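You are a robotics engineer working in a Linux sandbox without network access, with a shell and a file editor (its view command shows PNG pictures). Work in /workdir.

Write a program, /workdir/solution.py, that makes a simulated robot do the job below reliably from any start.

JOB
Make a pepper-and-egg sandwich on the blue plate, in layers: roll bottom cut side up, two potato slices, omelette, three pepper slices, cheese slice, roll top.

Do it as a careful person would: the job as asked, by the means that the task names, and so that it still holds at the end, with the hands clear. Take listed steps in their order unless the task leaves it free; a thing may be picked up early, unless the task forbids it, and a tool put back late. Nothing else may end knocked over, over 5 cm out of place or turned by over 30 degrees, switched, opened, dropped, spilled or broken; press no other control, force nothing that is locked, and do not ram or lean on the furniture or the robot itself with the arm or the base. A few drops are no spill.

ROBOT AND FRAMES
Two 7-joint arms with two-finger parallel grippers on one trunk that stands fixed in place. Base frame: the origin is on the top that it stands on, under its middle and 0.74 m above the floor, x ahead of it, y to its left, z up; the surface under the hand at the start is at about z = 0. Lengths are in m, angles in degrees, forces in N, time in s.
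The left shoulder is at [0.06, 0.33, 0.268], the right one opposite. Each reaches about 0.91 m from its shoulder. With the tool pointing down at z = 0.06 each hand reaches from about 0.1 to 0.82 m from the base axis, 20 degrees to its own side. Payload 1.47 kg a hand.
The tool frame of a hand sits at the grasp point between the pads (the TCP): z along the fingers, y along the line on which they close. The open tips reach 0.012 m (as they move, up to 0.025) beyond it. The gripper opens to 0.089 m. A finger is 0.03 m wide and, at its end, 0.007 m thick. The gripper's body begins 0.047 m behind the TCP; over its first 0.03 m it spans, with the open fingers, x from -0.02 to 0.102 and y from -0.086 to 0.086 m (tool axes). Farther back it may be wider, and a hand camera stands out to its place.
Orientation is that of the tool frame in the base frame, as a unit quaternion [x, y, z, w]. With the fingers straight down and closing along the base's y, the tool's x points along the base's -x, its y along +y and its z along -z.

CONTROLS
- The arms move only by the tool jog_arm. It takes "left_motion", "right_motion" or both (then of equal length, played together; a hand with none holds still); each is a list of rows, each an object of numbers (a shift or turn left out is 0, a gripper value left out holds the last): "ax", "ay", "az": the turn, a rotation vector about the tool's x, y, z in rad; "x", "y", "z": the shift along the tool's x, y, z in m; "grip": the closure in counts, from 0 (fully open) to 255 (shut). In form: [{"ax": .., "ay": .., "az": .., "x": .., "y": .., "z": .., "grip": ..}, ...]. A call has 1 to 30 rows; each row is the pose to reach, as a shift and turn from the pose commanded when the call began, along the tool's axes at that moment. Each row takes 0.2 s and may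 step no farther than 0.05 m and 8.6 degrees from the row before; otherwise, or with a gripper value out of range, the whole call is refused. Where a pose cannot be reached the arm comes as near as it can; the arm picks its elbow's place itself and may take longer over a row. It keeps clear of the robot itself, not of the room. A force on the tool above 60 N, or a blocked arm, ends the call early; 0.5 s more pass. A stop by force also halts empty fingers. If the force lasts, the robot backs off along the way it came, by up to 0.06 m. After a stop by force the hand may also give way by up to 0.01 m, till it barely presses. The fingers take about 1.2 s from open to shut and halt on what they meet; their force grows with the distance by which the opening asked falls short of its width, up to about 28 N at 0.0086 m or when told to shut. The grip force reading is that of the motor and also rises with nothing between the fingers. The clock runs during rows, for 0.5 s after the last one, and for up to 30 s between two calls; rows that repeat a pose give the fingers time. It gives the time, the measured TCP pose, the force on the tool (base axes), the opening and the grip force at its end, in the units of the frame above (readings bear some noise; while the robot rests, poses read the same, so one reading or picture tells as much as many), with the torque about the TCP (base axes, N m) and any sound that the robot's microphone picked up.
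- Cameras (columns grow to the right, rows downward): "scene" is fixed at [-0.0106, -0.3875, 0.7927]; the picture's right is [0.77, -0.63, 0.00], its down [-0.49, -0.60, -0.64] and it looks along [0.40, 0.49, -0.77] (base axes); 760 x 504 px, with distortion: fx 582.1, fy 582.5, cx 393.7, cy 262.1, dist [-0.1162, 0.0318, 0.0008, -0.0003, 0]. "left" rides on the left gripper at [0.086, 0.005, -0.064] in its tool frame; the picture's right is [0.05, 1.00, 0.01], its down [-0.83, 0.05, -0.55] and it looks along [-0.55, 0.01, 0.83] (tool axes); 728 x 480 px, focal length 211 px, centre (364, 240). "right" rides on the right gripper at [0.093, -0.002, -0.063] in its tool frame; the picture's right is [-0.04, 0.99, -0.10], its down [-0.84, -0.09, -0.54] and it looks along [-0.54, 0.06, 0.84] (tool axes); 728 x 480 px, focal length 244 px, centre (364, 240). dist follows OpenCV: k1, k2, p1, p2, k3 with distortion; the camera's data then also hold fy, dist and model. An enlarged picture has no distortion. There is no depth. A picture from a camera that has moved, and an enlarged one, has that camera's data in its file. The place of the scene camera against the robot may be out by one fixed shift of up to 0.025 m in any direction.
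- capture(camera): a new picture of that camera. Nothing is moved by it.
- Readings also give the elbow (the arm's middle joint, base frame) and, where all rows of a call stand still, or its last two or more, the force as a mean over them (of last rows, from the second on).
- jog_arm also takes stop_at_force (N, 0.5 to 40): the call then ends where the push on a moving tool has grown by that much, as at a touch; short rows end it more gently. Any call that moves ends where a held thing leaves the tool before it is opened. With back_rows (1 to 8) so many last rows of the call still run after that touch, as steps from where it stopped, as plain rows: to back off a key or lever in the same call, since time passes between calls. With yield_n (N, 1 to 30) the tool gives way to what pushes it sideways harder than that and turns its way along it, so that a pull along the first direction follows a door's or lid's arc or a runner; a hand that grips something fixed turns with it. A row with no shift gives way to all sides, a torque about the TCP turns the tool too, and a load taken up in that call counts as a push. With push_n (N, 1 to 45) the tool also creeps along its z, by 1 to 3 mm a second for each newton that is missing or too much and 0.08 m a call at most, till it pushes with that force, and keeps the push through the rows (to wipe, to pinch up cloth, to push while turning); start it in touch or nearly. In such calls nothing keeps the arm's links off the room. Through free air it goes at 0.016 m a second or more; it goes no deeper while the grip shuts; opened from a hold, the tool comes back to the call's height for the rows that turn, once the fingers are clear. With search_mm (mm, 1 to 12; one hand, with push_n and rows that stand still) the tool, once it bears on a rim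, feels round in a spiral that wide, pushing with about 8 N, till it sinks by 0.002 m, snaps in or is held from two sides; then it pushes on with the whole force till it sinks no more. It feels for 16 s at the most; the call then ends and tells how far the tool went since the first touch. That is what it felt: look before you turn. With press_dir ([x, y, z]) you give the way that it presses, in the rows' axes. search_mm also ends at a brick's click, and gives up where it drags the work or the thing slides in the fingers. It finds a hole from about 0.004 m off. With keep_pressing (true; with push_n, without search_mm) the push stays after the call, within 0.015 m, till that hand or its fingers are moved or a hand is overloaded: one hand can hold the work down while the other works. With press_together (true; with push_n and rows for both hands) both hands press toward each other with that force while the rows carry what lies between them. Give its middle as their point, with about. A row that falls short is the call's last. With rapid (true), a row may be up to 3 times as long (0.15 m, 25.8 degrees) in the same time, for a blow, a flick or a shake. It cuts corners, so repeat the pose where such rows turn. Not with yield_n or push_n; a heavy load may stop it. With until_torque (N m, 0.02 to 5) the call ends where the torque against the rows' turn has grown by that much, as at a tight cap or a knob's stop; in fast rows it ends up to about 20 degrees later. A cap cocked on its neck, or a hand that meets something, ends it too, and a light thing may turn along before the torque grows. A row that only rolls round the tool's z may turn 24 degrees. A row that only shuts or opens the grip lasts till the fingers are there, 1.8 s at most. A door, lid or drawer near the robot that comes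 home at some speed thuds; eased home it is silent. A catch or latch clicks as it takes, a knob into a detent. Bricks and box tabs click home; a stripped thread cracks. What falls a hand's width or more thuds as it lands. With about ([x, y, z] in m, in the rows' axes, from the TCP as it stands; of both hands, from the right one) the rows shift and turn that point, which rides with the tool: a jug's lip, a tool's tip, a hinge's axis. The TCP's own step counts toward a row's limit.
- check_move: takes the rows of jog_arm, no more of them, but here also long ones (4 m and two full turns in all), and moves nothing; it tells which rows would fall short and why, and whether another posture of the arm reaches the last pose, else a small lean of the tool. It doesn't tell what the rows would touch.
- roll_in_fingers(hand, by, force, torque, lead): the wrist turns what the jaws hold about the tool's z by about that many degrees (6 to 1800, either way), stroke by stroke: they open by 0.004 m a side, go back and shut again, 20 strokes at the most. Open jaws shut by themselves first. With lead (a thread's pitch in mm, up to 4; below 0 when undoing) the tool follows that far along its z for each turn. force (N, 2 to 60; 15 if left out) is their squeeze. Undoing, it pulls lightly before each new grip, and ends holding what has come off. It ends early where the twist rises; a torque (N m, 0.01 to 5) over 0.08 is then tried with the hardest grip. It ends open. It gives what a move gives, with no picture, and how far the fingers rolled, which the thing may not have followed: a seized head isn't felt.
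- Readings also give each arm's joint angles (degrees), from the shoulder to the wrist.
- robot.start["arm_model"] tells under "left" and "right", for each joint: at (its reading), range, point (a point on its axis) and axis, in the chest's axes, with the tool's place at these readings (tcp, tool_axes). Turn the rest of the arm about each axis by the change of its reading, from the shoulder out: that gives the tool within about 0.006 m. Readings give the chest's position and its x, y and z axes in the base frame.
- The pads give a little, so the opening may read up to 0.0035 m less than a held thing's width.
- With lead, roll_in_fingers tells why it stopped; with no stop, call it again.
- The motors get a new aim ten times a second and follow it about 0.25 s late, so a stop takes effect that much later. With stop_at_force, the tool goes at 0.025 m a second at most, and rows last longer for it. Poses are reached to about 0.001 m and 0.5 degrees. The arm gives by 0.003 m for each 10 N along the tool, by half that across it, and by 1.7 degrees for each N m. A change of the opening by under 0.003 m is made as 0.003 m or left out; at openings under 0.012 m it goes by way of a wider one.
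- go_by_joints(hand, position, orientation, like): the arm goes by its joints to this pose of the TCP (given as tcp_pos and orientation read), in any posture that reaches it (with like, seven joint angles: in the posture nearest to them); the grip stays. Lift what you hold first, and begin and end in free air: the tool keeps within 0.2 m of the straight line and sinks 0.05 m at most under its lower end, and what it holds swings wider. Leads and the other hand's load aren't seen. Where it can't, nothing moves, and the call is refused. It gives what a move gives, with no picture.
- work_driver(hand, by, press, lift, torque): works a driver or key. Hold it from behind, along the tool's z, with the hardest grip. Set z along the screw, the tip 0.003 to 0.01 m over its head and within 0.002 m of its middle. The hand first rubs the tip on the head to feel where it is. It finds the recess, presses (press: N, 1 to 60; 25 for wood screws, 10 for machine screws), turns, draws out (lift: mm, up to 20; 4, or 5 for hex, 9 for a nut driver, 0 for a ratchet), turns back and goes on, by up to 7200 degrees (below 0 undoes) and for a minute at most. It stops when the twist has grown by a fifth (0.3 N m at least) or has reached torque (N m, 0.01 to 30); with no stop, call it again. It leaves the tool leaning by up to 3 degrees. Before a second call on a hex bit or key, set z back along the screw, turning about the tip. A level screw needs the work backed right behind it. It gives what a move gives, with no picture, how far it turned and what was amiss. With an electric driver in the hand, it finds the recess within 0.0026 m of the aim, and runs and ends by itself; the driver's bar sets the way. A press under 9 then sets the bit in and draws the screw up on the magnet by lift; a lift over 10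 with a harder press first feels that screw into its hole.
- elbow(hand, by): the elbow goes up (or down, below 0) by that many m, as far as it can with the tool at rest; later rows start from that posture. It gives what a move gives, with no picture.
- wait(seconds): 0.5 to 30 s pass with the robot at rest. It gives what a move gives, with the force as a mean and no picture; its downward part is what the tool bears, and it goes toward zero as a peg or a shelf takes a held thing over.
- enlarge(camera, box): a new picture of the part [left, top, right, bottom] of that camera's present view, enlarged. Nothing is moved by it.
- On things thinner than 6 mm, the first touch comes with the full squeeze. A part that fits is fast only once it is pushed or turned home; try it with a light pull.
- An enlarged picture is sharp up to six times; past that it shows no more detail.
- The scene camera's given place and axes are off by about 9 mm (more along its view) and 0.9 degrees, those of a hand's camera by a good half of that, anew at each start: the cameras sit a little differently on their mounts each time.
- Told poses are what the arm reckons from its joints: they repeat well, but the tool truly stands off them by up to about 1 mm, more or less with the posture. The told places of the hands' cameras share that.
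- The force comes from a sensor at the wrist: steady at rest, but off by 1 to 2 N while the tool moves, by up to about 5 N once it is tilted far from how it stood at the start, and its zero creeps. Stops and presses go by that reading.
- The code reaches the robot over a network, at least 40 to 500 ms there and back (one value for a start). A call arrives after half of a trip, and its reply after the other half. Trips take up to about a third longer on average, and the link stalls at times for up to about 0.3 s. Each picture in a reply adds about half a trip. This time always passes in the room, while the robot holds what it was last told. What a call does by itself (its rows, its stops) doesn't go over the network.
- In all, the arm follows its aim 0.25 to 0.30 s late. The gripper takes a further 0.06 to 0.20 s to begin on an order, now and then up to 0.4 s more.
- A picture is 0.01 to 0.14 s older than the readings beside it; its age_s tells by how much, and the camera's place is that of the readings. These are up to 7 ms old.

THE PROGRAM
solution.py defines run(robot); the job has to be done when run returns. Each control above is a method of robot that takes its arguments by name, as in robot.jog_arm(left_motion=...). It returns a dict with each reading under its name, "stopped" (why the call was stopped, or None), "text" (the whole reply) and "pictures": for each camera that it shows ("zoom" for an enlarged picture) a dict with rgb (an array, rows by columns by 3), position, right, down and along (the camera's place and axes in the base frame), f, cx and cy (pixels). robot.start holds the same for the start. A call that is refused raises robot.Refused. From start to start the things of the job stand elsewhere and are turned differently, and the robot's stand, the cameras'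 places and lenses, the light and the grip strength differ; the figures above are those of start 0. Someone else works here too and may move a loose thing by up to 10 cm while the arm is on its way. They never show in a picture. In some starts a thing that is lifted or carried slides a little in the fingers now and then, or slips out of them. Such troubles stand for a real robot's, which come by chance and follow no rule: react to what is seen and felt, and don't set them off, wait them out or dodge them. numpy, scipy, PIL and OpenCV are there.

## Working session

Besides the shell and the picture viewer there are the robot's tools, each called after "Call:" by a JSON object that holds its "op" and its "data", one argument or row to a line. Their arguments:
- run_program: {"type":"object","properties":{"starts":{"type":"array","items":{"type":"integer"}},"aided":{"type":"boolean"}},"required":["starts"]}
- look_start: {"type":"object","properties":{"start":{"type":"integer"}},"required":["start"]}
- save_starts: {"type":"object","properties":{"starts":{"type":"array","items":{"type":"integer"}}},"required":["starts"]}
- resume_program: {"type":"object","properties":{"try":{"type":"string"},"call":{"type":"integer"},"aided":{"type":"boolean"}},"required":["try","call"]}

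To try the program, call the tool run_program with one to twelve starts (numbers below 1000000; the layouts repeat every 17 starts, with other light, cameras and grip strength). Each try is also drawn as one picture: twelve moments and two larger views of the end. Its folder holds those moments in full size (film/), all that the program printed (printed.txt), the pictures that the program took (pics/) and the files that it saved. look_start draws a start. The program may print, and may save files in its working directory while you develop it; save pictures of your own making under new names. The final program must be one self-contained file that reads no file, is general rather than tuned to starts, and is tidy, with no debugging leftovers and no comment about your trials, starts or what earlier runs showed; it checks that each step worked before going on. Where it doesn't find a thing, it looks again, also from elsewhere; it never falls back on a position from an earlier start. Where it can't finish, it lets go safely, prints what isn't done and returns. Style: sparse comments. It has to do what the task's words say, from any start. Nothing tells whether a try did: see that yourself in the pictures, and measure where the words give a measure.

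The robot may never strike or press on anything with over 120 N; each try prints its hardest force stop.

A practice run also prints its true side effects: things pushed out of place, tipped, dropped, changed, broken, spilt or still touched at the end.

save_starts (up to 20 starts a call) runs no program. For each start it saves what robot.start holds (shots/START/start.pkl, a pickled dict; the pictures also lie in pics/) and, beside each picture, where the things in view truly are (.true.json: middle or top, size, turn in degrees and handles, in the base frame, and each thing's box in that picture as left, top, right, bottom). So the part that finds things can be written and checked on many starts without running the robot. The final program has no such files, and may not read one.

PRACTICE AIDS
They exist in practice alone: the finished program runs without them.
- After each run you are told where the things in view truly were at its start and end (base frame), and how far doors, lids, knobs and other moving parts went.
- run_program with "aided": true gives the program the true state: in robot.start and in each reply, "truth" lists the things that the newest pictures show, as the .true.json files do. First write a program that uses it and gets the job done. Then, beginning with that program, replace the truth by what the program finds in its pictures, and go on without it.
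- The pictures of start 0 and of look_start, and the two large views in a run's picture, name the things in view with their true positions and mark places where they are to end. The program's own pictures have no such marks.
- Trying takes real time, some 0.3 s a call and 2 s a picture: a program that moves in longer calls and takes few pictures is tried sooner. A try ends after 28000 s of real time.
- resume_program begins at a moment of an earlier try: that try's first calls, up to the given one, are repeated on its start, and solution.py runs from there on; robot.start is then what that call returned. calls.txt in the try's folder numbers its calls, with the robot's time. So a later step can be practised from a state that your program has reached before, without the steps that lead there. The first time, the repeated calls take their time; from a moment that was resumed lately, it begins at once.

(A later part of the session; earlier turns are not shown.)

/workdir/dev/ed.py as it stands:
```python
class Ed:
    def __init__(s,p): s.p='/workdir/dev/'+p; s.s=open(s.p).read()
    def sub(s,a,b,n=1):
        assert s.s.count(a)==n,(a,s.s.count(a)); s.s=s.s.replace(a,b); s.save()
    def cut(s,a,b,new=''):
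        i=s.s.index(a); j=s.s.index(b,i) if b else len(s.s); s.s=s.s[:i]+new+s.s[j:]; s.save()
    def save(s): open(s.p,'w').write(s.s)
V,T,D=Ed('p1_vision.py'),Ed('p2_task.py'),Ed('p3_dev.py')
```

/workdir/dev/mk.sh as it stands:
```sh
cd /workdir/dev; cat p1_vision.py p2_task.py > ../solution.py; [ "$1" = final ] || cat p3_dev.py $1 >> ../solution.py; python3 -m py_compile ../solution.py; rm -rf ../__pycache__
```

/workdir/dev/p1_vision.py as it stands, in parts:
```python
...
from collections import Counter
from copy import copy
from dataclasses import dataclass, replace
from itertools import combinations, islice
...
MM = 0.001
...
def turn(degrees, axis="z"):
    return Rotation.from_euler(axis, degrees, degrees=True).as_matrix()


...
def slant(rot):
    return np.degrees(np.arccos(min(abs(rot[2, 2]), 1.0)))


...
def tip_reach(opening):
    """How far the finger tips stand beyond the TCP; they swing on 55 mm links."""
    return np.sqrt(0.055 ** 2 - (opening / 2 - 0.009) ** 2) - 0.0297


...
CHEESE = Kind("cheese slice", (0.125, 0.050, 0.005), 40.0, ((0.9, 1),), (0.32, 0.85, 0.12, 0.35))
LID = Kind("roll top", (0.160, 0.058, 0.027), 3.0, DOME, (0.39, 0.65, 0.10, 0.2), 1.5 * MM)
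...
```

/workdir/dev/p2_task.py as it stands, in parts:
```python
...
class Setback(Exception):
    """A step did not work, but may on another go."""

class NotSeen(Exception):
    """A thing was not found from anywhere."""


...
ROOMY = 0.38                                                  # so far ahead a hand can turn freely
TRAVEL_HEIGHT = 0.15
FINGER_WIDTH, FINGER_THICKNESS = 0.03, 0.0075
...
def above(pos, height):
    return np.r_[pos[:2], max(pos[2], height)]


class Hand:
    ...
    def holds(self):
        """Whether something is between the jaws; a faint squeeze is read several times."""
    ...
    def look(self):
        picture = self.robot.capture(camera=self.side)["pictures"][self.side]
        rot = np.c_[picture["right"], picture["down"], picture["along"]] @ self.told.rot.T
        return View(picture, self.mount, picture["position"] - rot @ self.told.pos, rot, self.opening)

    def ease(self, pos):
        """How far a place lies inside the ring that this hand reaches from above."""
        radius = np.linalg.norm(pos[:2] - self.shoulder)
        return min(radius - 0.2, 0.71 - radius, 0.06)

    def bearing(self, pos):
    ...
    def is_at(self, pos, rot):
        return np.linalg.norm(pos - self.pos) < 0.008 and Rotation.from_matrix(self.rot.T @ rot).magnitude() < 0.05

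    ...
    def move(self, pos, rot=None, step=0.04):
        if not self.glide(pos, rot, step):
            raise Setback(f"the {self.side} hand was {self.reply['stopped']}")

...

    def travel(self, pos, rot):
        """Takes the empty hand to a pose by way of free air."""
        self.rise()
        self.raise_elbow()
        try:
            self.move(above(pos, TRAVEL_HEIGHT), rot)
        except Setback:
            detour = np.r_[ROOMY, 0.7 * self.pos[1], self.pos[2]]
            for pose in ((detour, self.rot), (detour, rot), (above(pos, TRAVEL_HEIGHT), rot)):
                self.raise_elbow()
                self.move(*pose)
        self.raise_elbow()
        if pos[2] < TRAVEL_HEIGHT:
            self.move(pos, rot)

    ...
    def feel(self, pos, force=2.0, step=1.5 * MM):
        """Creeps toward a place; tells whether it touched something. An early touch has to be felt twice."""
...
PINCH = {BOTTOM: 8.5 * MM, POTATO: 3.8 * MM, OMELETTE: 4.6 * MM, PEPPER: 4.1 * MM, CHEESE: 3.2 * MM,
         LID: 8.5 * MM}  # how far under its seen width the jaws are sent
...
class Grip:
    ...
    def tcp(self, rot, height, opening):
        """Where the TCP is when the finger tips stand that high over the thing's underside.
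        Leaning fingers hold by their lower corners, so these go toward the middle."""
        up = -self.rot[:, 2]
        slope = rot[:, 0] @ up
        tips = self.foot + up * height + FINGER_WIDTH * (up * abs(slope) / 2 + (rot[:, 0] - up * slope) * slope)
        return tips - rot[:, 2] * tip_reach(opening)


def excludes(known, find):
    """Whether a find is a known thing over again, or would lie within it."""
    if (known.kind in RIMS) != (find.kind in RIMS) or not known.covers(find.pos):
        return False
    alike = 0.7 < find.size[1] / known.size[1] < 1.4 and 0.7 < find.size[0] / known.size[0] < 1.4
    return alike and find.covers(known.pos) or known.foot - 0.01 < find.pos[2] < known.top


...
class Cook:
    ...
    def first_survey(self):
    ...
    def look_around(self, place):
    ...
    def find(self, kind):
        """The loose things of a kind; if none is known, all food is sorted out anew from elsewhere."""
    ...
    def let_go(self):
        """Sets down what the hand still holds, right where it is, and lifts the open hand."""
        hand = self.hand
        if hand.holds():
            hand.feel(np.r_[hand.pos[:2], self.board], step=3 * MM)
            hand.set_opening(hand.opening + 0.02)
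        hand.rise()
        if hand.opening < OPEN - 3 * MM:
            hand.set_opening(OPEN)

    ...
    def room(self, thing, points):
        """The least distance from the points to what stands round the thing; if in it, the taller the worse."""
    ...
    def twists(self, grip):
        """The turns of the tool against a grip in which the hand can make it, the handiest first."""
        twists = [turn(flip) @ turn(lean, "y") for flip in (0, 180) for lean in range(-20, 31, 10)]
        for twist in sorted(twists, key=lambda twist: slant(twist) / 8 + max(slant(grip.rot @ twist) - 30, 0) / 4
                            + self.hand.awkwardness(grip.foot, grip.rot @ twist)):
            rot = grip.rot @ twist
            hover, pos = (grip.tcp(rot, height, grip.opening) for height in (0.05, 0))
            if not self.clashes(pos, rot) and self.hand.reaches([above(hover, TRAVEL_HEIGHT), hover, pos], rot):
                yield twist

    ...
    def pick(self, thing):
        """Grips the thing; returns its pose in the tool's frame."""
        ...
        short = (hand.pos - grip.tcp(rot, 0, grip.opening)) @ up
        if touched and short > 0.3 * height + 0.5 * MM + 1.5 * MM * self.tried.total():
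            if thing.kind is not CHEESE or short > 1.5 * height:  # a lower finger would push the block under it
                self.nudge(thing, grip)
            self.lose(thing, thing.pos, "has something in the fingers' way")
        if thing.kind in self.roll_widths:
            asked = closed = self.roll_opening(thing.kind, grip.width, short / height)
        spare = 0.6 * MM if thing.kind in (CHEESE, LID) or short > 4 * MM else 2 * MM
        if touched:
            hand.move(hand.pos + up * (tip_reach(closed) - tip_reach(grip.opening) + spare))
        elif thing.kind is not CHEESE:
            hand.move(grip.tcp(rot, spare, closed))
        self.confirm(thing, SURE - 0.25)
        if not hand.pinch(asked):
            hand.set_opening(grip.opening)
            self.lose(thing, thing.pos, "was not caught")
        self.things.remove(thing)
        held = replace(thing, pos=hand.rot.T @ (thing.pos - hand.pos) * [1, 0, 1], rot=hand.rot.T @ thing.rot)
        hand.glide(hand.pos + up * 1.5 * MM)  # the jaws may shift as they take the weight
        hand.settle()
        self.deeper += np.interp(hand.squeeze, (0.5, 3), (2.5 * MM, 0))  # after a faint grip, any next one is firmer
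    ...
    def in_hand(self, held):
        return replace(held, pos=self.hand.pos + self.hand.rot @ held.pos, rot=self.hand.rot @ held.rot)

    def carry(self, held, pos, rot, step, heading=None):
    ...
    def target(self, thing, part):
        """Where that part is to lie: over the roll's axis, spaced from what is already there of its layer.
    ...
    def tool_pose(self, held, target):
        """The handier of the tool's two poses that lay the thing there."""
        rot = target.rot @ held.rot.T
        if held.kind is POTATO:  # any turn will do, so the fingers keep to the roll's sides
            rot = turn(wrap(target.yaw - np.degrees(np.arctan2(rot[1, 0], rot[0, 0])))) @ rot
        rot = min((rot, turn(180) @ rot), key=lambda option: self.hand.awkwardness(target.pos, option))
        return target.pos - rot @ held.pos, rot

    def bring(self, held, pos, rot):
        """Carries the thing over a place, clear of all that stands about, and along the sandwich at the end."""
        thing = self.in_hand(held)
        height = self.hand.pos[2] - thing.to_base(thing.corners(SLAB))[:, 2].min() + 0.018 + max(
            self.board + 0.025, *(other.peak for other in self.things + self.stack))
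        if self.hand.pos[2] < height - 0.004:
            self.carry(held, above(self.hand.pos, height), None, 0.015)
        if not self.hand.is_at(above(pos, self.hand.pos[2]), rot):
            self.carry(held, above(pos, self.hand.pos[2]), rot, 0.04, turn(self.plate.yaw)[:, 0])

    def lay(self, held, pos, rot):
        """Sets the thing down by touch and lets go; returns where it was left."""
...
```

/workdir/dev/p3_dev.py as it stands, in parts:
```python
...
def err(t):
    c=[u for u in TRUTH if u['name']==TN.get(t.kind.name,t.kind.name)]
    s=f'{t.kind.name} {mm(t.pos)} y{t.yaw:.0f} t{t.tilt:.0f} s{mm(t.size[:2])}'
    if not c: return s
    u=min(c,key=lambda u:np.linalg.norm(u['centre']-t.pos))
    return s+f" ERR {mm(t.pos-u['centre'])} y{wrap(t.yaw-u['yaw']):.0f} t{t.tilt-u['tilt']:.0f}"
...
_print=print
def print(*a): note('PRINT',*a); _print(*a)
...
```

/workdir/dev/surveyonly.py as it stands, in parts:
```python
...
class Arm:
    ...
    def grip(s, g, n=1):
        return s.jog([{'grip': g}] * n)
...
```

Call:
{"op": "run_program", "data": {
  "starts": [340000,17,68,612000],
  "aided": true
}}

```text
start 340000: the program crashed; ended at 310 s after 175 calls; force stops 0; side effects: sub roll top is still touched; picture: runs/086_start340000/film.png
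truly, at the start (base frame, m): roll bottom middle [0.545, 0.188, 0.009], turned 91.0 degrees; potato slice middle [0.345, -0.279, 0.021], turned -19.0 degrees; potato slice middle [0.44, -0.273, 0.021], turned -7.0 degrees; omelette middle [0.261, -0.18, 0.023], turned 91.0 degrees; roasted pepper slice middle [0.33, -0.156, 0.02], turned -48.0 degrees; roasted pepper slice middle [0.376, -0.144, 0.02], turned 125.0 degrees; roasted pepper slice middle [0.446, -0.178, 0.02], turned -83.0 degrees; cheese slice middle [0.245, 0.243, 0.038], turned 107.0 degrees; roll top middle [0.168, 0.214, 0.019], turned 90.0 degrees; blue oval plate middle [0.312, 0.048, 0.02], turned -74.0 degrees; beech cutting board middle [0.34, 0.001, 0.006], turned -89.0 degrees; cheddar block middle [0.242, 0.247, 0.024], turned 97.0 degrees; black griddle middle [0.339, -0.207, 0.018], turned 87.0 degrees
truly, at the end (base frame, m): roll bottom middle [0.545, 0.188, 0.009], turned 91.0 degrees; potato slice middle [0.345, -0.279, 0.021], turned -19.0 degrees; potato slice middle [0.44, -0.273, 0.021], turned -7.0 degrees; roasted pepper slice middle [0.33, -0.156, 0.02], turned -48.0 degrees; roasted pepper slice middle [0.376, -0.144, 0.02], turned 125.0 degrees; roasted pepper slice middle [0.446, -0.178, 0.02], turned -83.0 degrees; cheese slice middle [0.246, 0.243, 0.038], turned 107.0 degrees; roll top middle [0.197, 0.214, 0.109], turned 27.0 degrees; blue oval plate middle [0.312, 0.048, 0.02], turned -74.0 degrees; cheddar block middle [0.243, 0.247, 0.024], turned 97.0 degrees; beech cutting board middle [0.34, 0.001, 0.006], turned -89.0 degrees; napkin middle [0.152, -0.535, 0.017], its own corners [[0.2, -0.508, 0.001], [0.248, -0.583, 0.001], [0.148, -0.604, 0.001], [0.072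, -0.41, 0.001]], 33% lying open; black griddle middle [0.339, -0.207, 0.018], turned 87.0 degrees
13 left slant 20 g 1.6 [167.7 212.7 21.1] y90 t10 s[158.3 57.7] ERR [-0.3 -2.3 2.1] y0 t-2 |  [0.4 -1.9 2.5] y0 t-2 |  [1.4 -2.5 1.7] y-0 t-2
13 left the roll top slipped out of the fingers
16 right the right hand does not reach [0.314 0.039 0.125]
10 left the left hand does not reach [0.312 0.047 0.125]
Traceback (most recent call last):
  File "solution.py", line 1276, in _run
    cook.bring(held,pos,rot); h.look()
    ~~~~~~~~~~^^^^^^^^^^^^^^
  File "solution.py", line 1079, in bring
    self.carry(held, above(pos, self.hand.pos[2]), rot, 0.04, turn(self.plate.yaw)[:, 0])
    ~~~~~~~~~~^^^^^^^^^^^^^^^^^^^^^^^^^^^^^^^^^^^^^^^^^^^^^^^^^^^^^^^^^^^^^^^^^^^^^^^^^^^
  File "solution.py", line 1226, in g
    r=f(self,*a,**k); after(self,r,*a,**k); return r
  File "solution.py", line 1033, in carry
    arrived = self.hand.glide(pos, rot, step, heading)
  File "solution.py", line 553, in glide
    raise Setback(f"the {self.side} hand does not reach {pos.round(3)}")
<run_path>.Setback: the left hand does not reach [0.312 0.047 0.125]

During handling of the above exception, another exception occurred:

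Traceback (most recent call last):
  File "solution.py", line 1248, in run
    try: _run(robot)
         ~~~~^^^^^^^
  File "solution.py", line 1279, in _run
    except Setback as e: print(sh,cook.hand.side,e); cook.let_go()
                                                     ~~~~~~~~~~~^^
  File "solution.py", line 864, in let_go
    hand.feel(np.r_[hand.pos[:2], self.board], step=3 * MM)
    ~~~~~~~~~^^^^^^^^^^^^^^^^^^^^^^^^^^^^^^^^^^^^^^^^^^^^^^
  File "solution.py", line 1226, in g
    r=f(self,*a,**k); after(self,r,*a,**k); return r
  File "solution.py", line 601, in feel
    if self.glide(pos, step=step, stop_at_force=force):
       ~~~~~~~~~~^^^^^^^^^^^^^^^^^^^^^^^^^^^^^^^^^^^^^
  File "solution.py", line 553, in glide
    raise Setback(f"the {self.side} hand does not reach {pos.round(3)}")
<run_path>.Setback: the left hand does not reach [0.196 0.215 0.011]

start 17: the program ran to its end; ended at 200 s after 134 calls; force stops 0; side effects: none; picture: runs/086_start17/film.png
truly, at the start (base frame, m): roll bottom middle [0.545, 0.188, 0.009], turned 91.0 degrees; potato slice middle [0.345, -0.279, 0.021], turned -19.0 degrees; potato slice middle [0.44, -0.273, 0.021], turned -7.0 degrees; omelette middle [0.261, -0.18, 0.023], turned 91.0 degrees; roasted pepper slice middle [0.33, -0.156, 0.02], turned -48.0 degrees; roasted pepper slice middle [0.376, -0.144, 0.02], turned 125.0 degrees; roasted pepper slice middle [0.446, -0.178, 0.02], turned -83.0 degrees; cheese slice middle [0.245, 0.243, 0.038], turned 107.0 degrees; roll top middle [0.168, 0.214, 0.019], turned 90.0 degrees; blue oval plate middle [0.312, 0.048, 0.02], turned -74.0 degrees; black griddle middle [0.339, -0.207, 0.018], turned 87.0 degrees; cheddar block middle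 [0.242, 0.247, 0.024], turned 97.0 degrees; beech cutting board middle [0.34, 0.001, 0.006], turned -89.0 degrees
truly, at the end (base frame, m): roll bottom middle [0.545, 0.188, 0.009], turned 91.0 degrees; potato slice middle [0.44, -0.273, 0.021], turned -7.0 degrees; roasted pepper slice middle [0.376, -0.144, 0.02], turned 125.0 degrees; roasted pepper slice middle [0.446, -0.178, 0.02], turned -83.0 degrees; cheese slice middle [0.245, 0.243, 0.038], turned 107.0 degrees; roll top middle [0.164, 0.183, 0.014], turned 96.0 degrees; blue oval plate middle [0.312, 0.048, 0.02], turned -74.0 degrees; cheddar block middle [0.242, 0.247, 0.024], turned 97.0 degrees; beech cutting board middle [0.34, 0.001, 0.006], turned -89.0 degrees; napkin middle [0.152, -0.535, 0.017], its own corners [[0.2, -0.508, 0.001], [0.248, -0.583, 0.001], [0.148, -0.604, 0.001], [0.072, -0.41, 0.001]], 33% lying open; black griddle middle [0.339, -0.207, 0.017], turned 87.0 degrees
13 left no hand reaches [0.17  0.214 0.007]
16 left no hand reaches [0.17  0.214 0.007]
10 left the roll top slipped out of the fingers

start 68: the program crashed; ended at 313 s after 173 calls; force stops 0; side effects: sub roll top is still touched; picture: runs/086_start68/film.png
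truly, at the start (base frame, m): roll bottom middle [0.545, 0.188, 0.009], turned 91.0 degrees; potato slice middle [0.345, -0.279, 0.021], turned -19.0 degrees; potato slice middle [0.44, -0.273, 0.021], turned -7.0 degrees; omelette middle [0.261, -0.18, 0.023], turned 91.0 degrees; roasted pepper slice middle [0.33, -0.156, 0.02], turned -48.0 degrees; roasted pepper slice middle [0.376, -0.144, 0.02], turned 125.0 degrees; roasted pepper slice middle [0.446, -0.178, 0.02], turned -83.0 degrees; cheese slice middle [0.245, 0.243, 0.038], turned 107.0 degrees; roll top middle [0.168, 0.214, 0.019], turned 90.0 degrees; blue oval plate middle [0.312, 0.048, 0.02], turned -74.0 degrees; black griddle middle [0.339, -0.207, 0.018], turned 87.0 degrees; beech cutting board middle [0.34, 0.001, 0.006], turned -89.0 degrees; cheddar block middle [0.242, 0.247, 0.024], turned 97.0 degrees
truly, at the end (base frame, m): roll bottom middle [0.545, 0.188, 0.009], turned 91.0 degrees; potato slice middle [0.345, -0.279, 0.021], turned -19.0 degrees; potato slice middle [0.44, -0.273, 0.021], turned -7.0 degrees; omelette middle [0.261, -0.18, 0.023], turned 91.0 degrees; roasted pepper slice middle [0.33, -0.156, 0.02], turned -48.0 degrees; roasted pepper slice middle [0.376, -0.144, 0.02], turned 125.0 degrees; roasted pepper slice middle [0.446, -0.178, 0.02], turned -83.0 degrees; cheese slice middle [0.248, 0.244, 0.038], turned 106.0 degrees; roll top middle [0.196, 0.217, 0.109], turned 28.0 degrees; blue oval plate middle [0.312, 0.048, 0.02], turned -74.0 degrees; cheddar block middle [0.243, 0.247, 0.024], turned 97.0 degrees; beech cutting board middle [0.34, 0.001, 0.006], turned -89.0 degrees; napkin middle [0.152, -0.535, 0.017], its own corners [[0.2, -0.508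, 0.001], [0.248, -0.583, 0.001], [0.148, -0.604, 0.001], [0.072, -0.41, 0.001]], 33% lying open; black griddle middle [0.339, -0.207, 0.018], turned 87.0 degrees
13 left slant 20 g 2.8 [168.6 212.4 21.3] y91 t10 s[157.9 58.3] ERR [-2.4 -1.6 7.3] y1 t10 |  [-2.6 -2.1 6.7] y1 t10 |  [-0.4 -1.9 7.0] y1 t-10
16 right the right hand does not reach [0.314 0.039 0.126]
10 left the left hand does not reach [0.312 0.047 0.126]
Traceback (most recent call last):
  File "solution.py", line 1276, in _run
    cook.bring(held,pos,rot); h.look()
    ~~~~~~~~~~^^^^^^^^^^^^^^
  File "solution.py", line 1079, in bring
    self.carry(held, above(pos, self.hand.pos[2]), rot, 0.04, turn(self.plate.yaw)[:, 0])
    ~~~~~~~~~~^^^^^^^^^^^^^^^^^^^^^^^^^^^^^^^^^^^^^^^^^^^^^^^^^^^^^^^^^^^^^^^^^^^^^^^^^^^
  File "solution.py", line 1226, in g
    r=f(self,*a,**k); after(self,r,*a,**k); return r
  File "solution.py", line 1033, in carry
    arrived = self.hand.glide(pos, rot, step, heading)
  File "solution.py", line 553, in glide
    raise Setback(f"the {self.side} hand does not reach {pos.round(3)}")
<run_path>.Setback: the left hand does not reach [0.312 0.047 0.126]

During handling of the above exception, another exception occurred:

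Traceback (most recent call last):
  File "solution.py", line 1248, in run
    try: _run(robot)
         ~~~~^^^^^^^
  File "solution.py", line 1279, in _run
    except Setback as e: print(sh,cook.hand.side,e); cook.let_go()
                                                     ~~~~~~~~~~~^^
  File "solution.py", line 864, in let_go
    hand.feel(np.r_[hand.pos[:2], self.board], step=3 * MM)
    ~~~~~~~~~^^^^^^^^^^^^^^^^^^^^^^^^^^^^^^^^^^^^^^^^^^^^^^
  File "solution.py", line 1226, in g
    r=f(self,*a,**k); after(self,r,*a,**k); return r
  File "solution.py", line 601, in feel
    if self.glide(pos, step=step, stop_at_force=force):
       ~~~~~~~~~~^^^^^^^^^^^^^^^^^^^^^^^^^^^^^^^^^^^^^
  File "solution.py", line 553, in glide
    raise Setback(f"the {self.side} hand does not reach {pos.round(3)}")
<run_path>.Setback: the left hand does not reach [0.194 0.219 0.011]

start 612000: the program ran to its end; ended at 109 s after 106 calls; force stops 0; side effects: none; picture: runs/086_start612000/film.png
truly, at the start (base frame, m): roll bottom middle [0.545, 0.188, 0.009], turned 91.0 degrees; potato slice middle [0.345, -0.279, 0.021], turned -19.0 degrees; potato slice middle [0.44, -0.273, 0.021], turned -7.0 degrees; omelette middle [0.261, -0.18, 0.023], turned 91.0 degrees; roasted pepper slice middle [0.33, -0.156, 0.02], turned -48.0 degrees; roasted pepper slice middle [0.376, -0.144, 0.02], turned 125.0 degrees; roasted pepper slice middle [0.446, -0.178, 0.02], turned -83.0 degrees; cheese slice middle [0.245, 0.243, 0.038], turned 107.0 degrees; roll top middle [0.169, 0.214, 0.019], turned 90.0 degrees; blue oval plate middle [0.312, 0.048, 0.02], turned -74.0 degrees; black griddle middle [0.339, -0.207, 0.018], turned 87.0 degrees; beech cutting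 board middle [0.34, 0.001, 0.006], turned -89.0 degrees; cheddar block middle [0.242, 0.247, 0.024], turned 97.0 degrees
truly, at the end (base frame, m): roll bottom middle [0.545, 0.188, 0.009], turned 91.0 degrees; potato slice middle [0.345, -0.279, 0.021], turned -19.0 degrees; potato slice middle [0.44, -0.273, 0.021], turned -7.0 degrees; omelette middle [0.261, -0.18, 0.023], turned 91.0 degrees; roasted pepper slice middle [0.33, -0.156, 0.02], turned -48.0 degrees; roasted pepper slice middle [0.376, -0.144, 0.02], turned 125.0 degrees; roasted pepper slice middle [0.446, -0.178, 0.02], turned -83.0 degrees; cheese slice middle [0.245, 0.243, 0.038], turned 107.0 degrees; roll top middle [0.169, 0.214, 0.019], turned 90.0 degrees; blue oval plate middle [0.312, 0.048, 0.02], turned -74.0 degrees; napkin middle [0.152, -0.535, 0.017], its own corners [[0.2, -0.508, 0.001], [0.248, -0.583, 0.001], [0.148, -0.604, 0.001], [0.072, -0.41, 0.001]], 33% lying open; cheddar block middle [0.242, 0.247, 0.024], turned 97.0 degrees; black griddle middle [0.339, -0.207, 0.018], turned 87.0 degrees
13 left no hand reaches [0.171 0.214 0.007]
16 left no hand reaches [0.171 0.214 0.007]
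10 left no hand reaches [0.171 0.214 0.007]
```

```bash
cd /workdir; for r in 086_start340000 086_start68 086_start17 084_start340000; do echo == $r; grep -v "^    b0\.[0-9]*  [^r]\|^    b0.*roll bot\|^update\|settled\|close" runs/$r/notes.txt | cut -c1-175; done
```

```text
== 086_start340000
    b0.73  roll top [169.6 213.0 20.2] y90 t10 s[157.8 57.4] ERR [1.6 -1.0 1.2] y0 t-2
GRIP left (0, 0) merit 12.0 gaps 14.0 lean -20
  #8 confirm b0.76 v1.0 d[-2.1 0.7 -0.2] roll top [168.2 211.7 20.0] y90 t10 s[158.0 57.4] ERR [0.2 -2.3 1.0] y0 t-2
  feel True left [-1.4 -0.6 3.5] t106.0 [165.9 217.8 28.9] w72.1/71.7 g0.2 Fz0.6
  #9 confirm b0.59 v1.0 d[0.4 -0.1 -0.0] roll top [168.3 212.1 20.0] y90 t10 s[158.5 57.5] ERR [0.3 -1.9 1.0] y0 t-2
  pinch 49.0 True t110.0 [166.1 217.5 34.1] w50.0/49.0 g2.2 Fz0.4 left [ 54 -29  16 180 -13  45 -11]
  carry [-0.3 -0.6 0.5] t115.0 [165.0 217.9 125.5] w49.6/49.0 g1.7 Fz-0.9
  carry [0.9 -0.4 -0.7] t118.3 [310.8 53.3 124.8] w49.6/49.0 g1.6 Fz-0.8
  carry [-0.4 0.4 0.5] t121.7 [164.9 218.9 125.3] w49.6/49.0 g1.6 Fz-0.7
  STOP stopped in row 8 (left hand): the held thing left the tool; the commanded p t123.5 [165.1 219.0 85.0] w49.0/49.0 g0.0 Fz-0.3
    b0.78  roll top [171.1 214.7 20.0] y90 t10 s[158.8 57.8] ERR [0.1 -0.3 1.0] y-1 t-2
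PRINT 13 left the roll top slipped out of the fingers
GRIP right (0, 0) merit 12.0 gaps 13.2 lean -20
  #16 confirm b0.82 v0.8 d[-4.2 -0.9 0.3] roll top [172.0 210.5 20.4] y91 t10 s[160.0 57.3] ERR [1.0 -4.5 1.4] y-0 t-2
  feel True left [-0.1 -0.0 3.3] t180.7 [170.4 220.0 29.2] w70.7/71.0 g0.2 Fz1.3
  #17 confirm b0.64 v1.0 d[2.6 -0.2 0.0] roll top [172.1 213.1 20.5] y91 t10 s[157.7 57.9] ERR [1.1 -1.9 1.5] y-0 t-2
  pinch 49.0 True t184.6 [169.3 219.3 34.5] w50.0/49.0 g1.6 Fz0.6 right [  53   29   22  122  -63   15 -142]
  carry [0.2 0.4 0.4] t189.6 [169.4 219.9 125.4] w50.0/49.0 g2.2 Fz-0.2
PRINT 16 right the right hand does not reach [0.314 0.039 0.125]
  feel True left [0.2 1.0 41.7] t200.4 [187.3 223.4 52.7] w50.0/49.0 g2.0 Fz-0.2
  feel False left [-0.3 0.7 -0.2] t205.8 [207.5 223.1 125.4] w69.7/70.0 g0.1 Fz0.6
    b0.78  roll top [174.0 214.9 36.1] y69 t19 s[158.3 57.3] ERR [0.0 -0.1 1.1] y1 t-2
GRIP left (0, 0) merit 11.8 gaps 12.9 lean 20
  #28 confirm b0.79 v1.0 d[-0.3 -0.3 0.1] roll top [174.1 214.5 36.2] y68 t19 s[159.0 57.6] ERR [0.1 -0.5 1.2] y0 t-2
  feel False left [0.3 0.6 -0.6] t296.6 [173.5 217.9 41.7] w70.7/70.2 g0.0 Fz-0.3
  #29 confirm b0.76 v1.0 d[-0.1 -0.1 0.1] roll top [174.1 214.4 36.3] y68 t19 s[159.0 57.4] ERR [0.1 -0.6 1.3] y0 t-2
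  pinch 49.0 True t300.7 [169.9 214.1 49.6] w49.6/49.0 g1.7 Fz0.5 left [ 71 -24  13 176 -28  54 172]
  carry [-0.6 0.2 0.0] t305.3 [169.2 214.5 125.0] w49.6/49.0 g1.8 Fz-1.0
PRINT 10 left the left hand does not reach [0.312 0.047 0.125]
== 086_start68
    b0.78  roll top [167.6 212.5 20.8] y91 t9 s[157.4 57.9] ERR [-0.4 -1.5 1.8] y1 t-3
GRIP left (0, 0) merit 12.0 gaps 14.0 lean -20
  #8 confirm b0.77 v1.0 d[-1.0 -1.8 -0.2] roll top [168.5 212.0 20.5] y91 t10 s[157.5 57.4] ERR [0.5 -2.0 1.5] y1 t-2
  feel True left [-0.4 -0.2 2.8] t110.9 [167.1 218.5 28.5] w72.9/72.3 g0.1 Fz0.6
  #9 confirm b0.63 v1.0 d[0.7 0.1 -0.2] roll top [168.4 212.7 20.3] y91 t10 s[157.8 57.8] ERR [0.4 -1.3 1.3] y1 t-2
  STOP stopped in row 3 (left hand): the held thing left the tool; the commanded p t114.6 [166.3 218.2 34.2] w56.4/49.4 g1.3 Fz0.8
  pinch 49.4 True t117.2 [166.2 218.1 34.3] w50.5/49.4 g1.6 Fz0.3 left [ 54 -29  16 180 -12  45 -10]
  carry [-0.2 -0.4 0.4] t122.2 [166.0 218.0 125.4] w50.8/49.4 g2.4 Fz-0.8
  carry [0.6 0.5 -0.6] t125.5 [309.9 55.2 124.8] w50.8/49.4 g2.8 Fz0.1
  carry [-1.2 0.1 0.0] t128.8 [165.0 218.5 124.8] w50.8/49.4 g2.4 Fz-0.7
  carry [0.2 -0.3 0.7] t132.2 [166.4 218.1 44.8] w50.8/49.4 g2.9 Fz-0.3
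  feel True left [0.3 -0.5 15.8] t134.4 [166.5 217.9 43.9] w50.8/49.4 g2.3 Fz-0.8
    b0.83  roll top [170.2 213.4 20.8] y91 t9 s[158.2 57.8] ERR [0.2 -0.6 1.8] y0 t-3
GRIP right (0, 0) merit 12.0 gaps 13.1 lean -20
  #16 confirm b0.78 v1.0 d[0.1 -0.0 -0.1] roll top [170.2 213.5 20.7] y91 t9 s[158.0 57.2] ERR [0.2 -0.5 1.7] y0 t-3
  feel True left [0.4 -0.5 2.7] t183.5 [169.1 222.6 28.9] w70.9/70.9 g0.0 Fz0.8
  #17 confirm b0.63 v1.0 d[-0.4 -0.9 -0.5] roll top [171.2 213.1 20.4] y91 t9 s[157.6 57.2] ERR [1.2 -0.9 1.4] y0 t-3
  pinch 49.0 True t187.9 [167.4 223.0 34.0] w50.5/49.0 g3.7 Fz2.5 right [  55   30   21  122  -57   14 -148]
  carry [-0.2 -0.2 1.0] t193.1 [167.3 222.7 126.0] w50.5/49.0 g3.6 Fz-0.8
PRINT 16 right the right hand does not reach [0.314 0.039 0.126]
  feel True left [0.3 0.7 42.7] t203.4 [184.7 226.2 53.9] w50.5/49.0 g3.8 Fz-0.5
  feel False left [0.2 -0.1 -0.8] t208.8 [204.8 225.6 127.2] w71.3/70.5 g0.0 Fz-0.2
    b0.79  roll top [169.7 217.0 34.8] y70 t19 s[158.4 57.7] ERR [-1.3 -1.0 0.8] y0 t-2
GRIP left (0, 0) merit 12.0 gaps 14.0 lean 20
  #28 confirm b0.83 v1.0 d[1.4 -1.3 -0.0] roll top [171.3 217.8 35.4] y70 t19 s[158.9 57.6] ERR [0.3 -0.2 1.4] y0 t-2
  feel False left [-0.2 -0.2 0.2] t300.2 [170.8 220.4 41.4] w71.9/71.7 g0.1 Fz-0.3
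  #29 confirm b0.82 v1.0 d[0.6 0.3 -0.1] roll top [171.2 218.5 35.3] y70 t19 s[158.4 57.4] ERR [0.2 0.5 1.3] y0 t-2
  pinch 49.1 True t304.2 [168.3 217.8 48.7] w50.8/49.1 g3.3 Fz0.2 left [ 65 -25  20 177 -24  53 171]
  carry [0.2 -0.4 0.6] t308.8 [167.8 217.4 125.6] w50.8/49.1 g3.8 Fz-1.4
PRINT 10 left the left hand does not reach [0.312 0.047 0.126]
== 086_start17
    b0.78  roll top [168.1 212.8 20.8] y91 t10 s[157.2 57.6] ERR [0.1 -1.2 1.8] y1 t-2
PRINT 13 left no hand reaches [0.17  0.214 0.007]
PRINT 16 left no hand reaches [0.17  0.214 0.007]
GRIP left (0, 0) merit 12.0 gaps 14.0 lean -20
  #8 confirm b0.78 v1.0 d[-1.5 -0.5 -0.2] roll top [168.1 211.9 20.6] y91 t10 s[157.2 57.2] ERR [0.1 -2.1 1.6] y1 t-2
  feel True left [-0.1 -0.2 2.9] t148.9 [167.1 215.4 28.8] w72.0/71.8 g0.1 Fz1.3
  #9 confirm b0.64 v1.0 d[0.2 -0.0 -0.1] roll top [168.2 212.2 20.5] y90 t10 s[157.7 57.6] ERR [0.2 -1.8 1.5] y0 t-2
  pinch 49.0 True t154.8 [165.4 215.5 34.3] w49.7/49.0 g2.0 Fz0.6 left [ 53 -28  18 179 -11  44 -11]
  STOP stopped in row 9 (left hand): the held thing left the tool; the commanded p t160.7 [165.0 215.4 110.0] w48.8/49.0 g0.0 Fz0.1
    b0.84  roll top [163.5 183.1 13.9] y96 t1 s[159.3 57.7] ERR [-0.5 0.1 -0.1] y0 t1
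PRINT 10 left the roll top slipped out of the fingers
== 084_start340000
    b0.74  roll top [169.9 212.7 21.1] y90 t10 s[157.4 57.4] ERR [1.9 -1.3 2.1] y0 t-2
GRIP left (0, 0) merit 12.0 gaps 14.0 lean -20
  #8 confirm b0.73 v1.0 d[-2.2 0.8 -0.1] roll top [168.1 211.4 20.7] y90 t10 s[158.2 57.5] ERR [0.1 -2.6 1.7] y0 t-2
  feel True left [-0.2 1.2 2.8] t106.2 [167.1 206.3 28.7] w72.1/71.8 g0.0 Fz0.5
  #9 confirm b0.58 v1.0 d[0.2 -0.4 -0.1] roll top [168.5 211.7 20.7] y90 t10 s[158.0 57.6] ERR [0.5 -2.3 1.7] y0 t-2
  pinch 49.1 True t110.3 [166.4 205.8 34.3] w50.0/49.1 g1.4 Fz0.5 left [ 57 -25  12 177 -16  44  -8]
  carry [-0.6 0.4 -0.4] t116.2 [165.6 206.3 124.6] w49.6/49.1 g1.2 Fz-0.8
  STOP stopped in row 4 (left hand): the held thing left the tool; the commanded p t117.7 [188.4 207.8 126.6] w50.0/49.1 g2.8 Fz1.4
  #10 is_gone b0.81 v0.9 d[0.9 0.5 0.2] cheese slice [244.0 243.7 39.0] y111 t0 s[125.3 50.7] ERR [0.0 0.7 1.0] y-1 t0
    b0.74  roll top [164.9 139.4 21.0] y120 t8 s[158.9 58.1] ERR [-0.1 0.4 1.0] y0 t-0
PRINT 0 left the roll top slipped out of the fingers
GRIP right (0, 0) merit 12.0 gaps 14.0 lean -0
  #13 confirm b0.80 v1.0 d[-2.4 0.6 -0.1] roll top [165.5 137.0 20.9] y120 t8 s[159.3 57.8] ERR [0.5 -2.0 0.9] y0 t-0
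  feel True left [-0.1 -0.3 2.1] t174.9 [165.3 136.7 24.2] w72.1/72.1 g0.1 Fz1.2
  #14 confirm b0.82 v1.0 d[1.1 -0.1 0.2] roll top [165.0 138.1 21.1] y120 t8 s[160.2 58.1] ERR [0.0 -0.9 1.1] y0 t-0
  pinch 49.4 True t179.5 [164.3 136.4 29.2] w50.3/49.4 g2.3 Fz1.1 right [-59 -26 140 128  18  30 128]
  carry [0.2 0.5 0.2] t184.3 [164.4 136.7 125.2] w50.3/49.4 g1.7 Fz0.0
  STOP stopped in row 24 (right hand): the held thing left the tool; the commanded t189.6 [252.3 133.6 124.7] w49.6/49.4 g0.0 Fz0.3
    b0.82  roll top [210.9 137.1 31.5] y20 t13 s[158.8 57.9] ERR [0.9 -1.9 0.5] y-1 t-3
PRINT 1 right the roll top slipped out of the fingers
GRIP right (0, 0.009) merit 6.0 gaps 11.4 lean -0
  #18 confirm b0.83 v1.0 d[0.2 -0.8 0.1] roll top [211.4 136.5 31.7] y20 t13 s[159.5 58.2] ERR [1.4 -2.5 0.7] y-1 t-3
  feel False left [-0.4 0.5 0.9] t240.9 [201.8 135.2 32.7] w69.7/69.2 g0.0 Fz0.8
  #19 confirm b0.85 v1.0 d[-0.1 0.2 0.3] roll top [211.2 136.6 31.9] y20 t13 s[160.1 58.3] ERR [1.2 -2.4 0.9] y-1 t-3
  pinch 49.5 True t245.0 [200.4 134.5 39.2] w50.3/49.5 g1.6 Fz1.8 right [-63 -27 140 126   7  34  54]
  carry [0.1 0.1 0.6] t249.7 [200.6 134.4 125.6] w50.3/49.5 g1.6 Fz-0.1
  carry [0.3 -0.1 0.0] t255.9 [314.3 38.8 125.6] w50.3/49.5 g2.0 Fz-0.2
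  carry [-0.5 0.4 -0.7] t262.2 [200.0 134.7 124.9] w50.3/49.5 g1.6 Fz0.0
  carry [0.4 -0.1 0.3] t266.4 [200.9 134.2 49.3] w50.3/49.5 g1.4 Fz0.0
  feel True left [0.2 0.6 5.9] t269.2 [200.7 134.9 38.9] w50.3/49.5 g1.6 Fz0.5
    b0.81  roll top [209.9 137.7 31.3] y20 t12 s[158.8 57.8] ERR [0.9 -1.3 0.3] y-1 t-4
GRIP right (0, 0.009) merit 7.3 gaps 12.0 lean -0
  #24 confirm b0.82 v1.0 d[0.6 -0.9 0.0] roll top [210.7 137.0 31.6] y20 t12 s[158.9 58.0] ERR [1.7 -2.0 0.6] y-1 t-4
  feel True left [0.1 0.3 0.5] t316.2 [201.8 135.3 32.1] w70.0/69.7 g0.1 Fz1.0
  #25 confirm b0.85 v0.9 d[-0.4 0.4 0.3] roll top [210.1 137.3 31.7] y20 t12 s[159.8 58.3] ERR [1.1 -1.7 0.7] y-1 t-4
  pinch 49.4 True t320.8 [200.7 136.2 36.7] w50.7/49.4 g1.9 Fz1.3 right [-60 -29 137 125  12  34  50]
  carry [-0.9 0.3 0.1] t325.7 [199.9 136.2 125.1] w50.7/49.4 g2.0 Fz-0.3
  carry [0.9 0.7 0.4] t331.9 [314.7 40.3 125.5] w50.7/49.4 g2.0 Fz-0.1
  carry [0.2 -0.5 -0.4] t338.2 [201.0 135.4 125.1] w50.7/49.4 g1.8 Fz0.1
  carry [-0.9 -0.5 0.2] t341.6 [199.9 135.4 47.5] w50.7/49.4 g1.9 Fz0.3
  feel True left [0.3 0.2 4.8] t344.4 [201.1 136.1 36.1] w50.3/49.4 g1.7 Fz0.2
    b0.80  roll top [208.7 138.6 30.8] y20 t12 s[159.0 57.9] ERR [0.7 -1.4 0.8] y0 t-3
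```

```bash
cd /workdir/dev; python3 - <<'E'
from ed import *
T.cut('''        slope = rot[:, 0] @ up
''','''def excludes''','''        slope = rot[:, 0] @ up
        offset = up * abs(slope) + (rot[:, 0] - up * slope) * np.clip(4 * slope, -1, 1)
        return self.foot + up * height + offset * FINGER_WIDTH / 2 - rot[:, 2] * tip_reach(opening)


''')
T.sub('''        """How far a place lies inside the ring that this hand reaches from above."""
        radius = np.linalg.norm(pos[:2] - self.shoulder)
        return min(radius - 0.2, 0.71 - radius, 0.06)
''','''        """How far a place lies inside the ring that this hand reaches from above, and clear of the other arm."""
        radius, apart = (np.linalg.norm(pos[:2] - self.shoulder * [1, side]) for side in (1, -1))
        return min(radius - 0.2, 0.71 - radius, 4 * (apart - 0.18), 0.06)
''')
T.sub("for lean in range(-20, 31, 10)]","for lean in (-30, -25, -20, -10, 0, 10, 20, 30)]")
T.sub('''        if touched:
            hand.move(hand.pos + up * (tip_reach(closed) - tip_reach(grip.opening) + spare))
        elif thing.kind is not CHEESE:
            hand.move(grip.tcp(rot, spare, closed))
''','''        uphill = rot[:, 1] * np.clip(6 * rot[2, 1], -1, 1) * PINCH[thing.kind] / 2  # so it stays on what it leans on
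        if touched:
            hand.move(hand.pos + up * (tip_reach(closed) - tip_reach(grip.opening) + spare) + uphill)
        elif thing.kind is not CHEESE:
            hand.move(grip.tcp(rot, spare, closed) + uphill)
''')
T.sub('''        if not self.hand.is_at(above(pos, self.hand.pos[2]), rot):
            self.carry(held, above(pos, self.hand.pos[2]), rot, 0.04, turn(self.plate.yaw)[:, 0])
''','''        goal, heading = above(pos, self.hand.pos[2]), turn(self.plate.yaw)[:, 0]
        try:
            if not self.hand.is_at(goal, rot):
                self.carry(held, goal, rot, 0.04, heading)
        except OutOfReach:
            for pose in self.hand.detour(goal, rot):
                self.carry(held, *pose, 0.04)
''')
T.sub('''class NotSeen(''','''class OutOfReach(Setback):
    """A move fell short."""


class NotSeen(''')
T.sub('''raise Setback(f"the {self.side} hand does not reach''','''raise OutOfReach(f"the {self.side} hand does not reach''')
T.sub('''    def travel(self, pos, rot):''','''    def detour(self, pos, rot):
        """Poses that lead to that one, turning only where there is room."""
        roomy = np.r_[ROOMY, 0.7 * self.pos[1], max(self.pos[2], pos[2])]
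        return (roomy, self.rot), (roomy, rot), (pos, rot)

    def travel(self, pos, rot):''')
T.sub('''            detour = np.r_[ROOMY, 0.7 * self.pos[1], self.pos[2]]
            for pose in ((detour, self.rot), (detour, rot), (above(pos, TRAVEL_HEIGHT), rot)):
''','''            for pose in self.detour(above(pos, TRAVEL_HEIGHT), rot):
''')
T.sub('''        """Sets down what the hand still holds, right where it is, and lifts the open hand."""
        hand = self.hand
        if hand.holds():
            hand.feel(np.r_[hand.pos[:2], self.board], step=3 * MM)
''','''        """Sets down what the hand still holds, about where it is, and lifts the open hand."""
        hand = self.hand
        if hand.holds():
            for share in (0, 0.15, 0.3):
                with suppress(OutOfReach):
                    hand.feel(np.r_[hand.pos[0] + share * (ROOMY - hand.pos[0]), hand.pos[1], self.board], step=3 * MM)
                    break
''')
V.sub("from copy import copy\n","from contextlib import suppress\nfrom copy import copy\n")
E
awk 'length>120{print FILENAME": "FNR}' p1_vision.py p2_task.py
cat > x19.py <<'E'


PARTS=((LID,0),)
def _run(robot):
    cook=Cook(robot); cook.first_survey()
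    for n in range(3):
        if n==2: cook.hands[1].shortfalls=1
        try:
            t=cook.find(LID)[0]; tg=cook.target(t,0)
            held=cook.pick(t); h=cook.hand; origin=h.pos-[.004,0,0],h.rot
            pos,rot=cook.tool_pose(held,tg); h.look(); e0=err(cook.in_hand(held))
            cook.carry(held,above(h.pos,0.125),None,0.015); h.look(); e1=err(cook.in_hand(held)).split('ERR')[-1]
            cook.bring(held,pos,rot); h.look()
            _print(n,h.side,'slant',round(slant(rot)),'g',h.squeeze,e0[9:],'|',e1,'|',err(cook.in_hand(held)).split('ERR')[-1])
            if n==2: cook.lay(held,pos,rot); break
            t=cook.lay(held,*origin); cook.let_go(); cook.look_around(t.pos)
        except Setback as e: print(n,cook.hand.side,e); cook.let_go()
        cook.tried.clear(); cook.deeper=0; cook.slipped=False
    raise SystemExit
E
bash mk.sh x19.py
```

```text
(no output)
```

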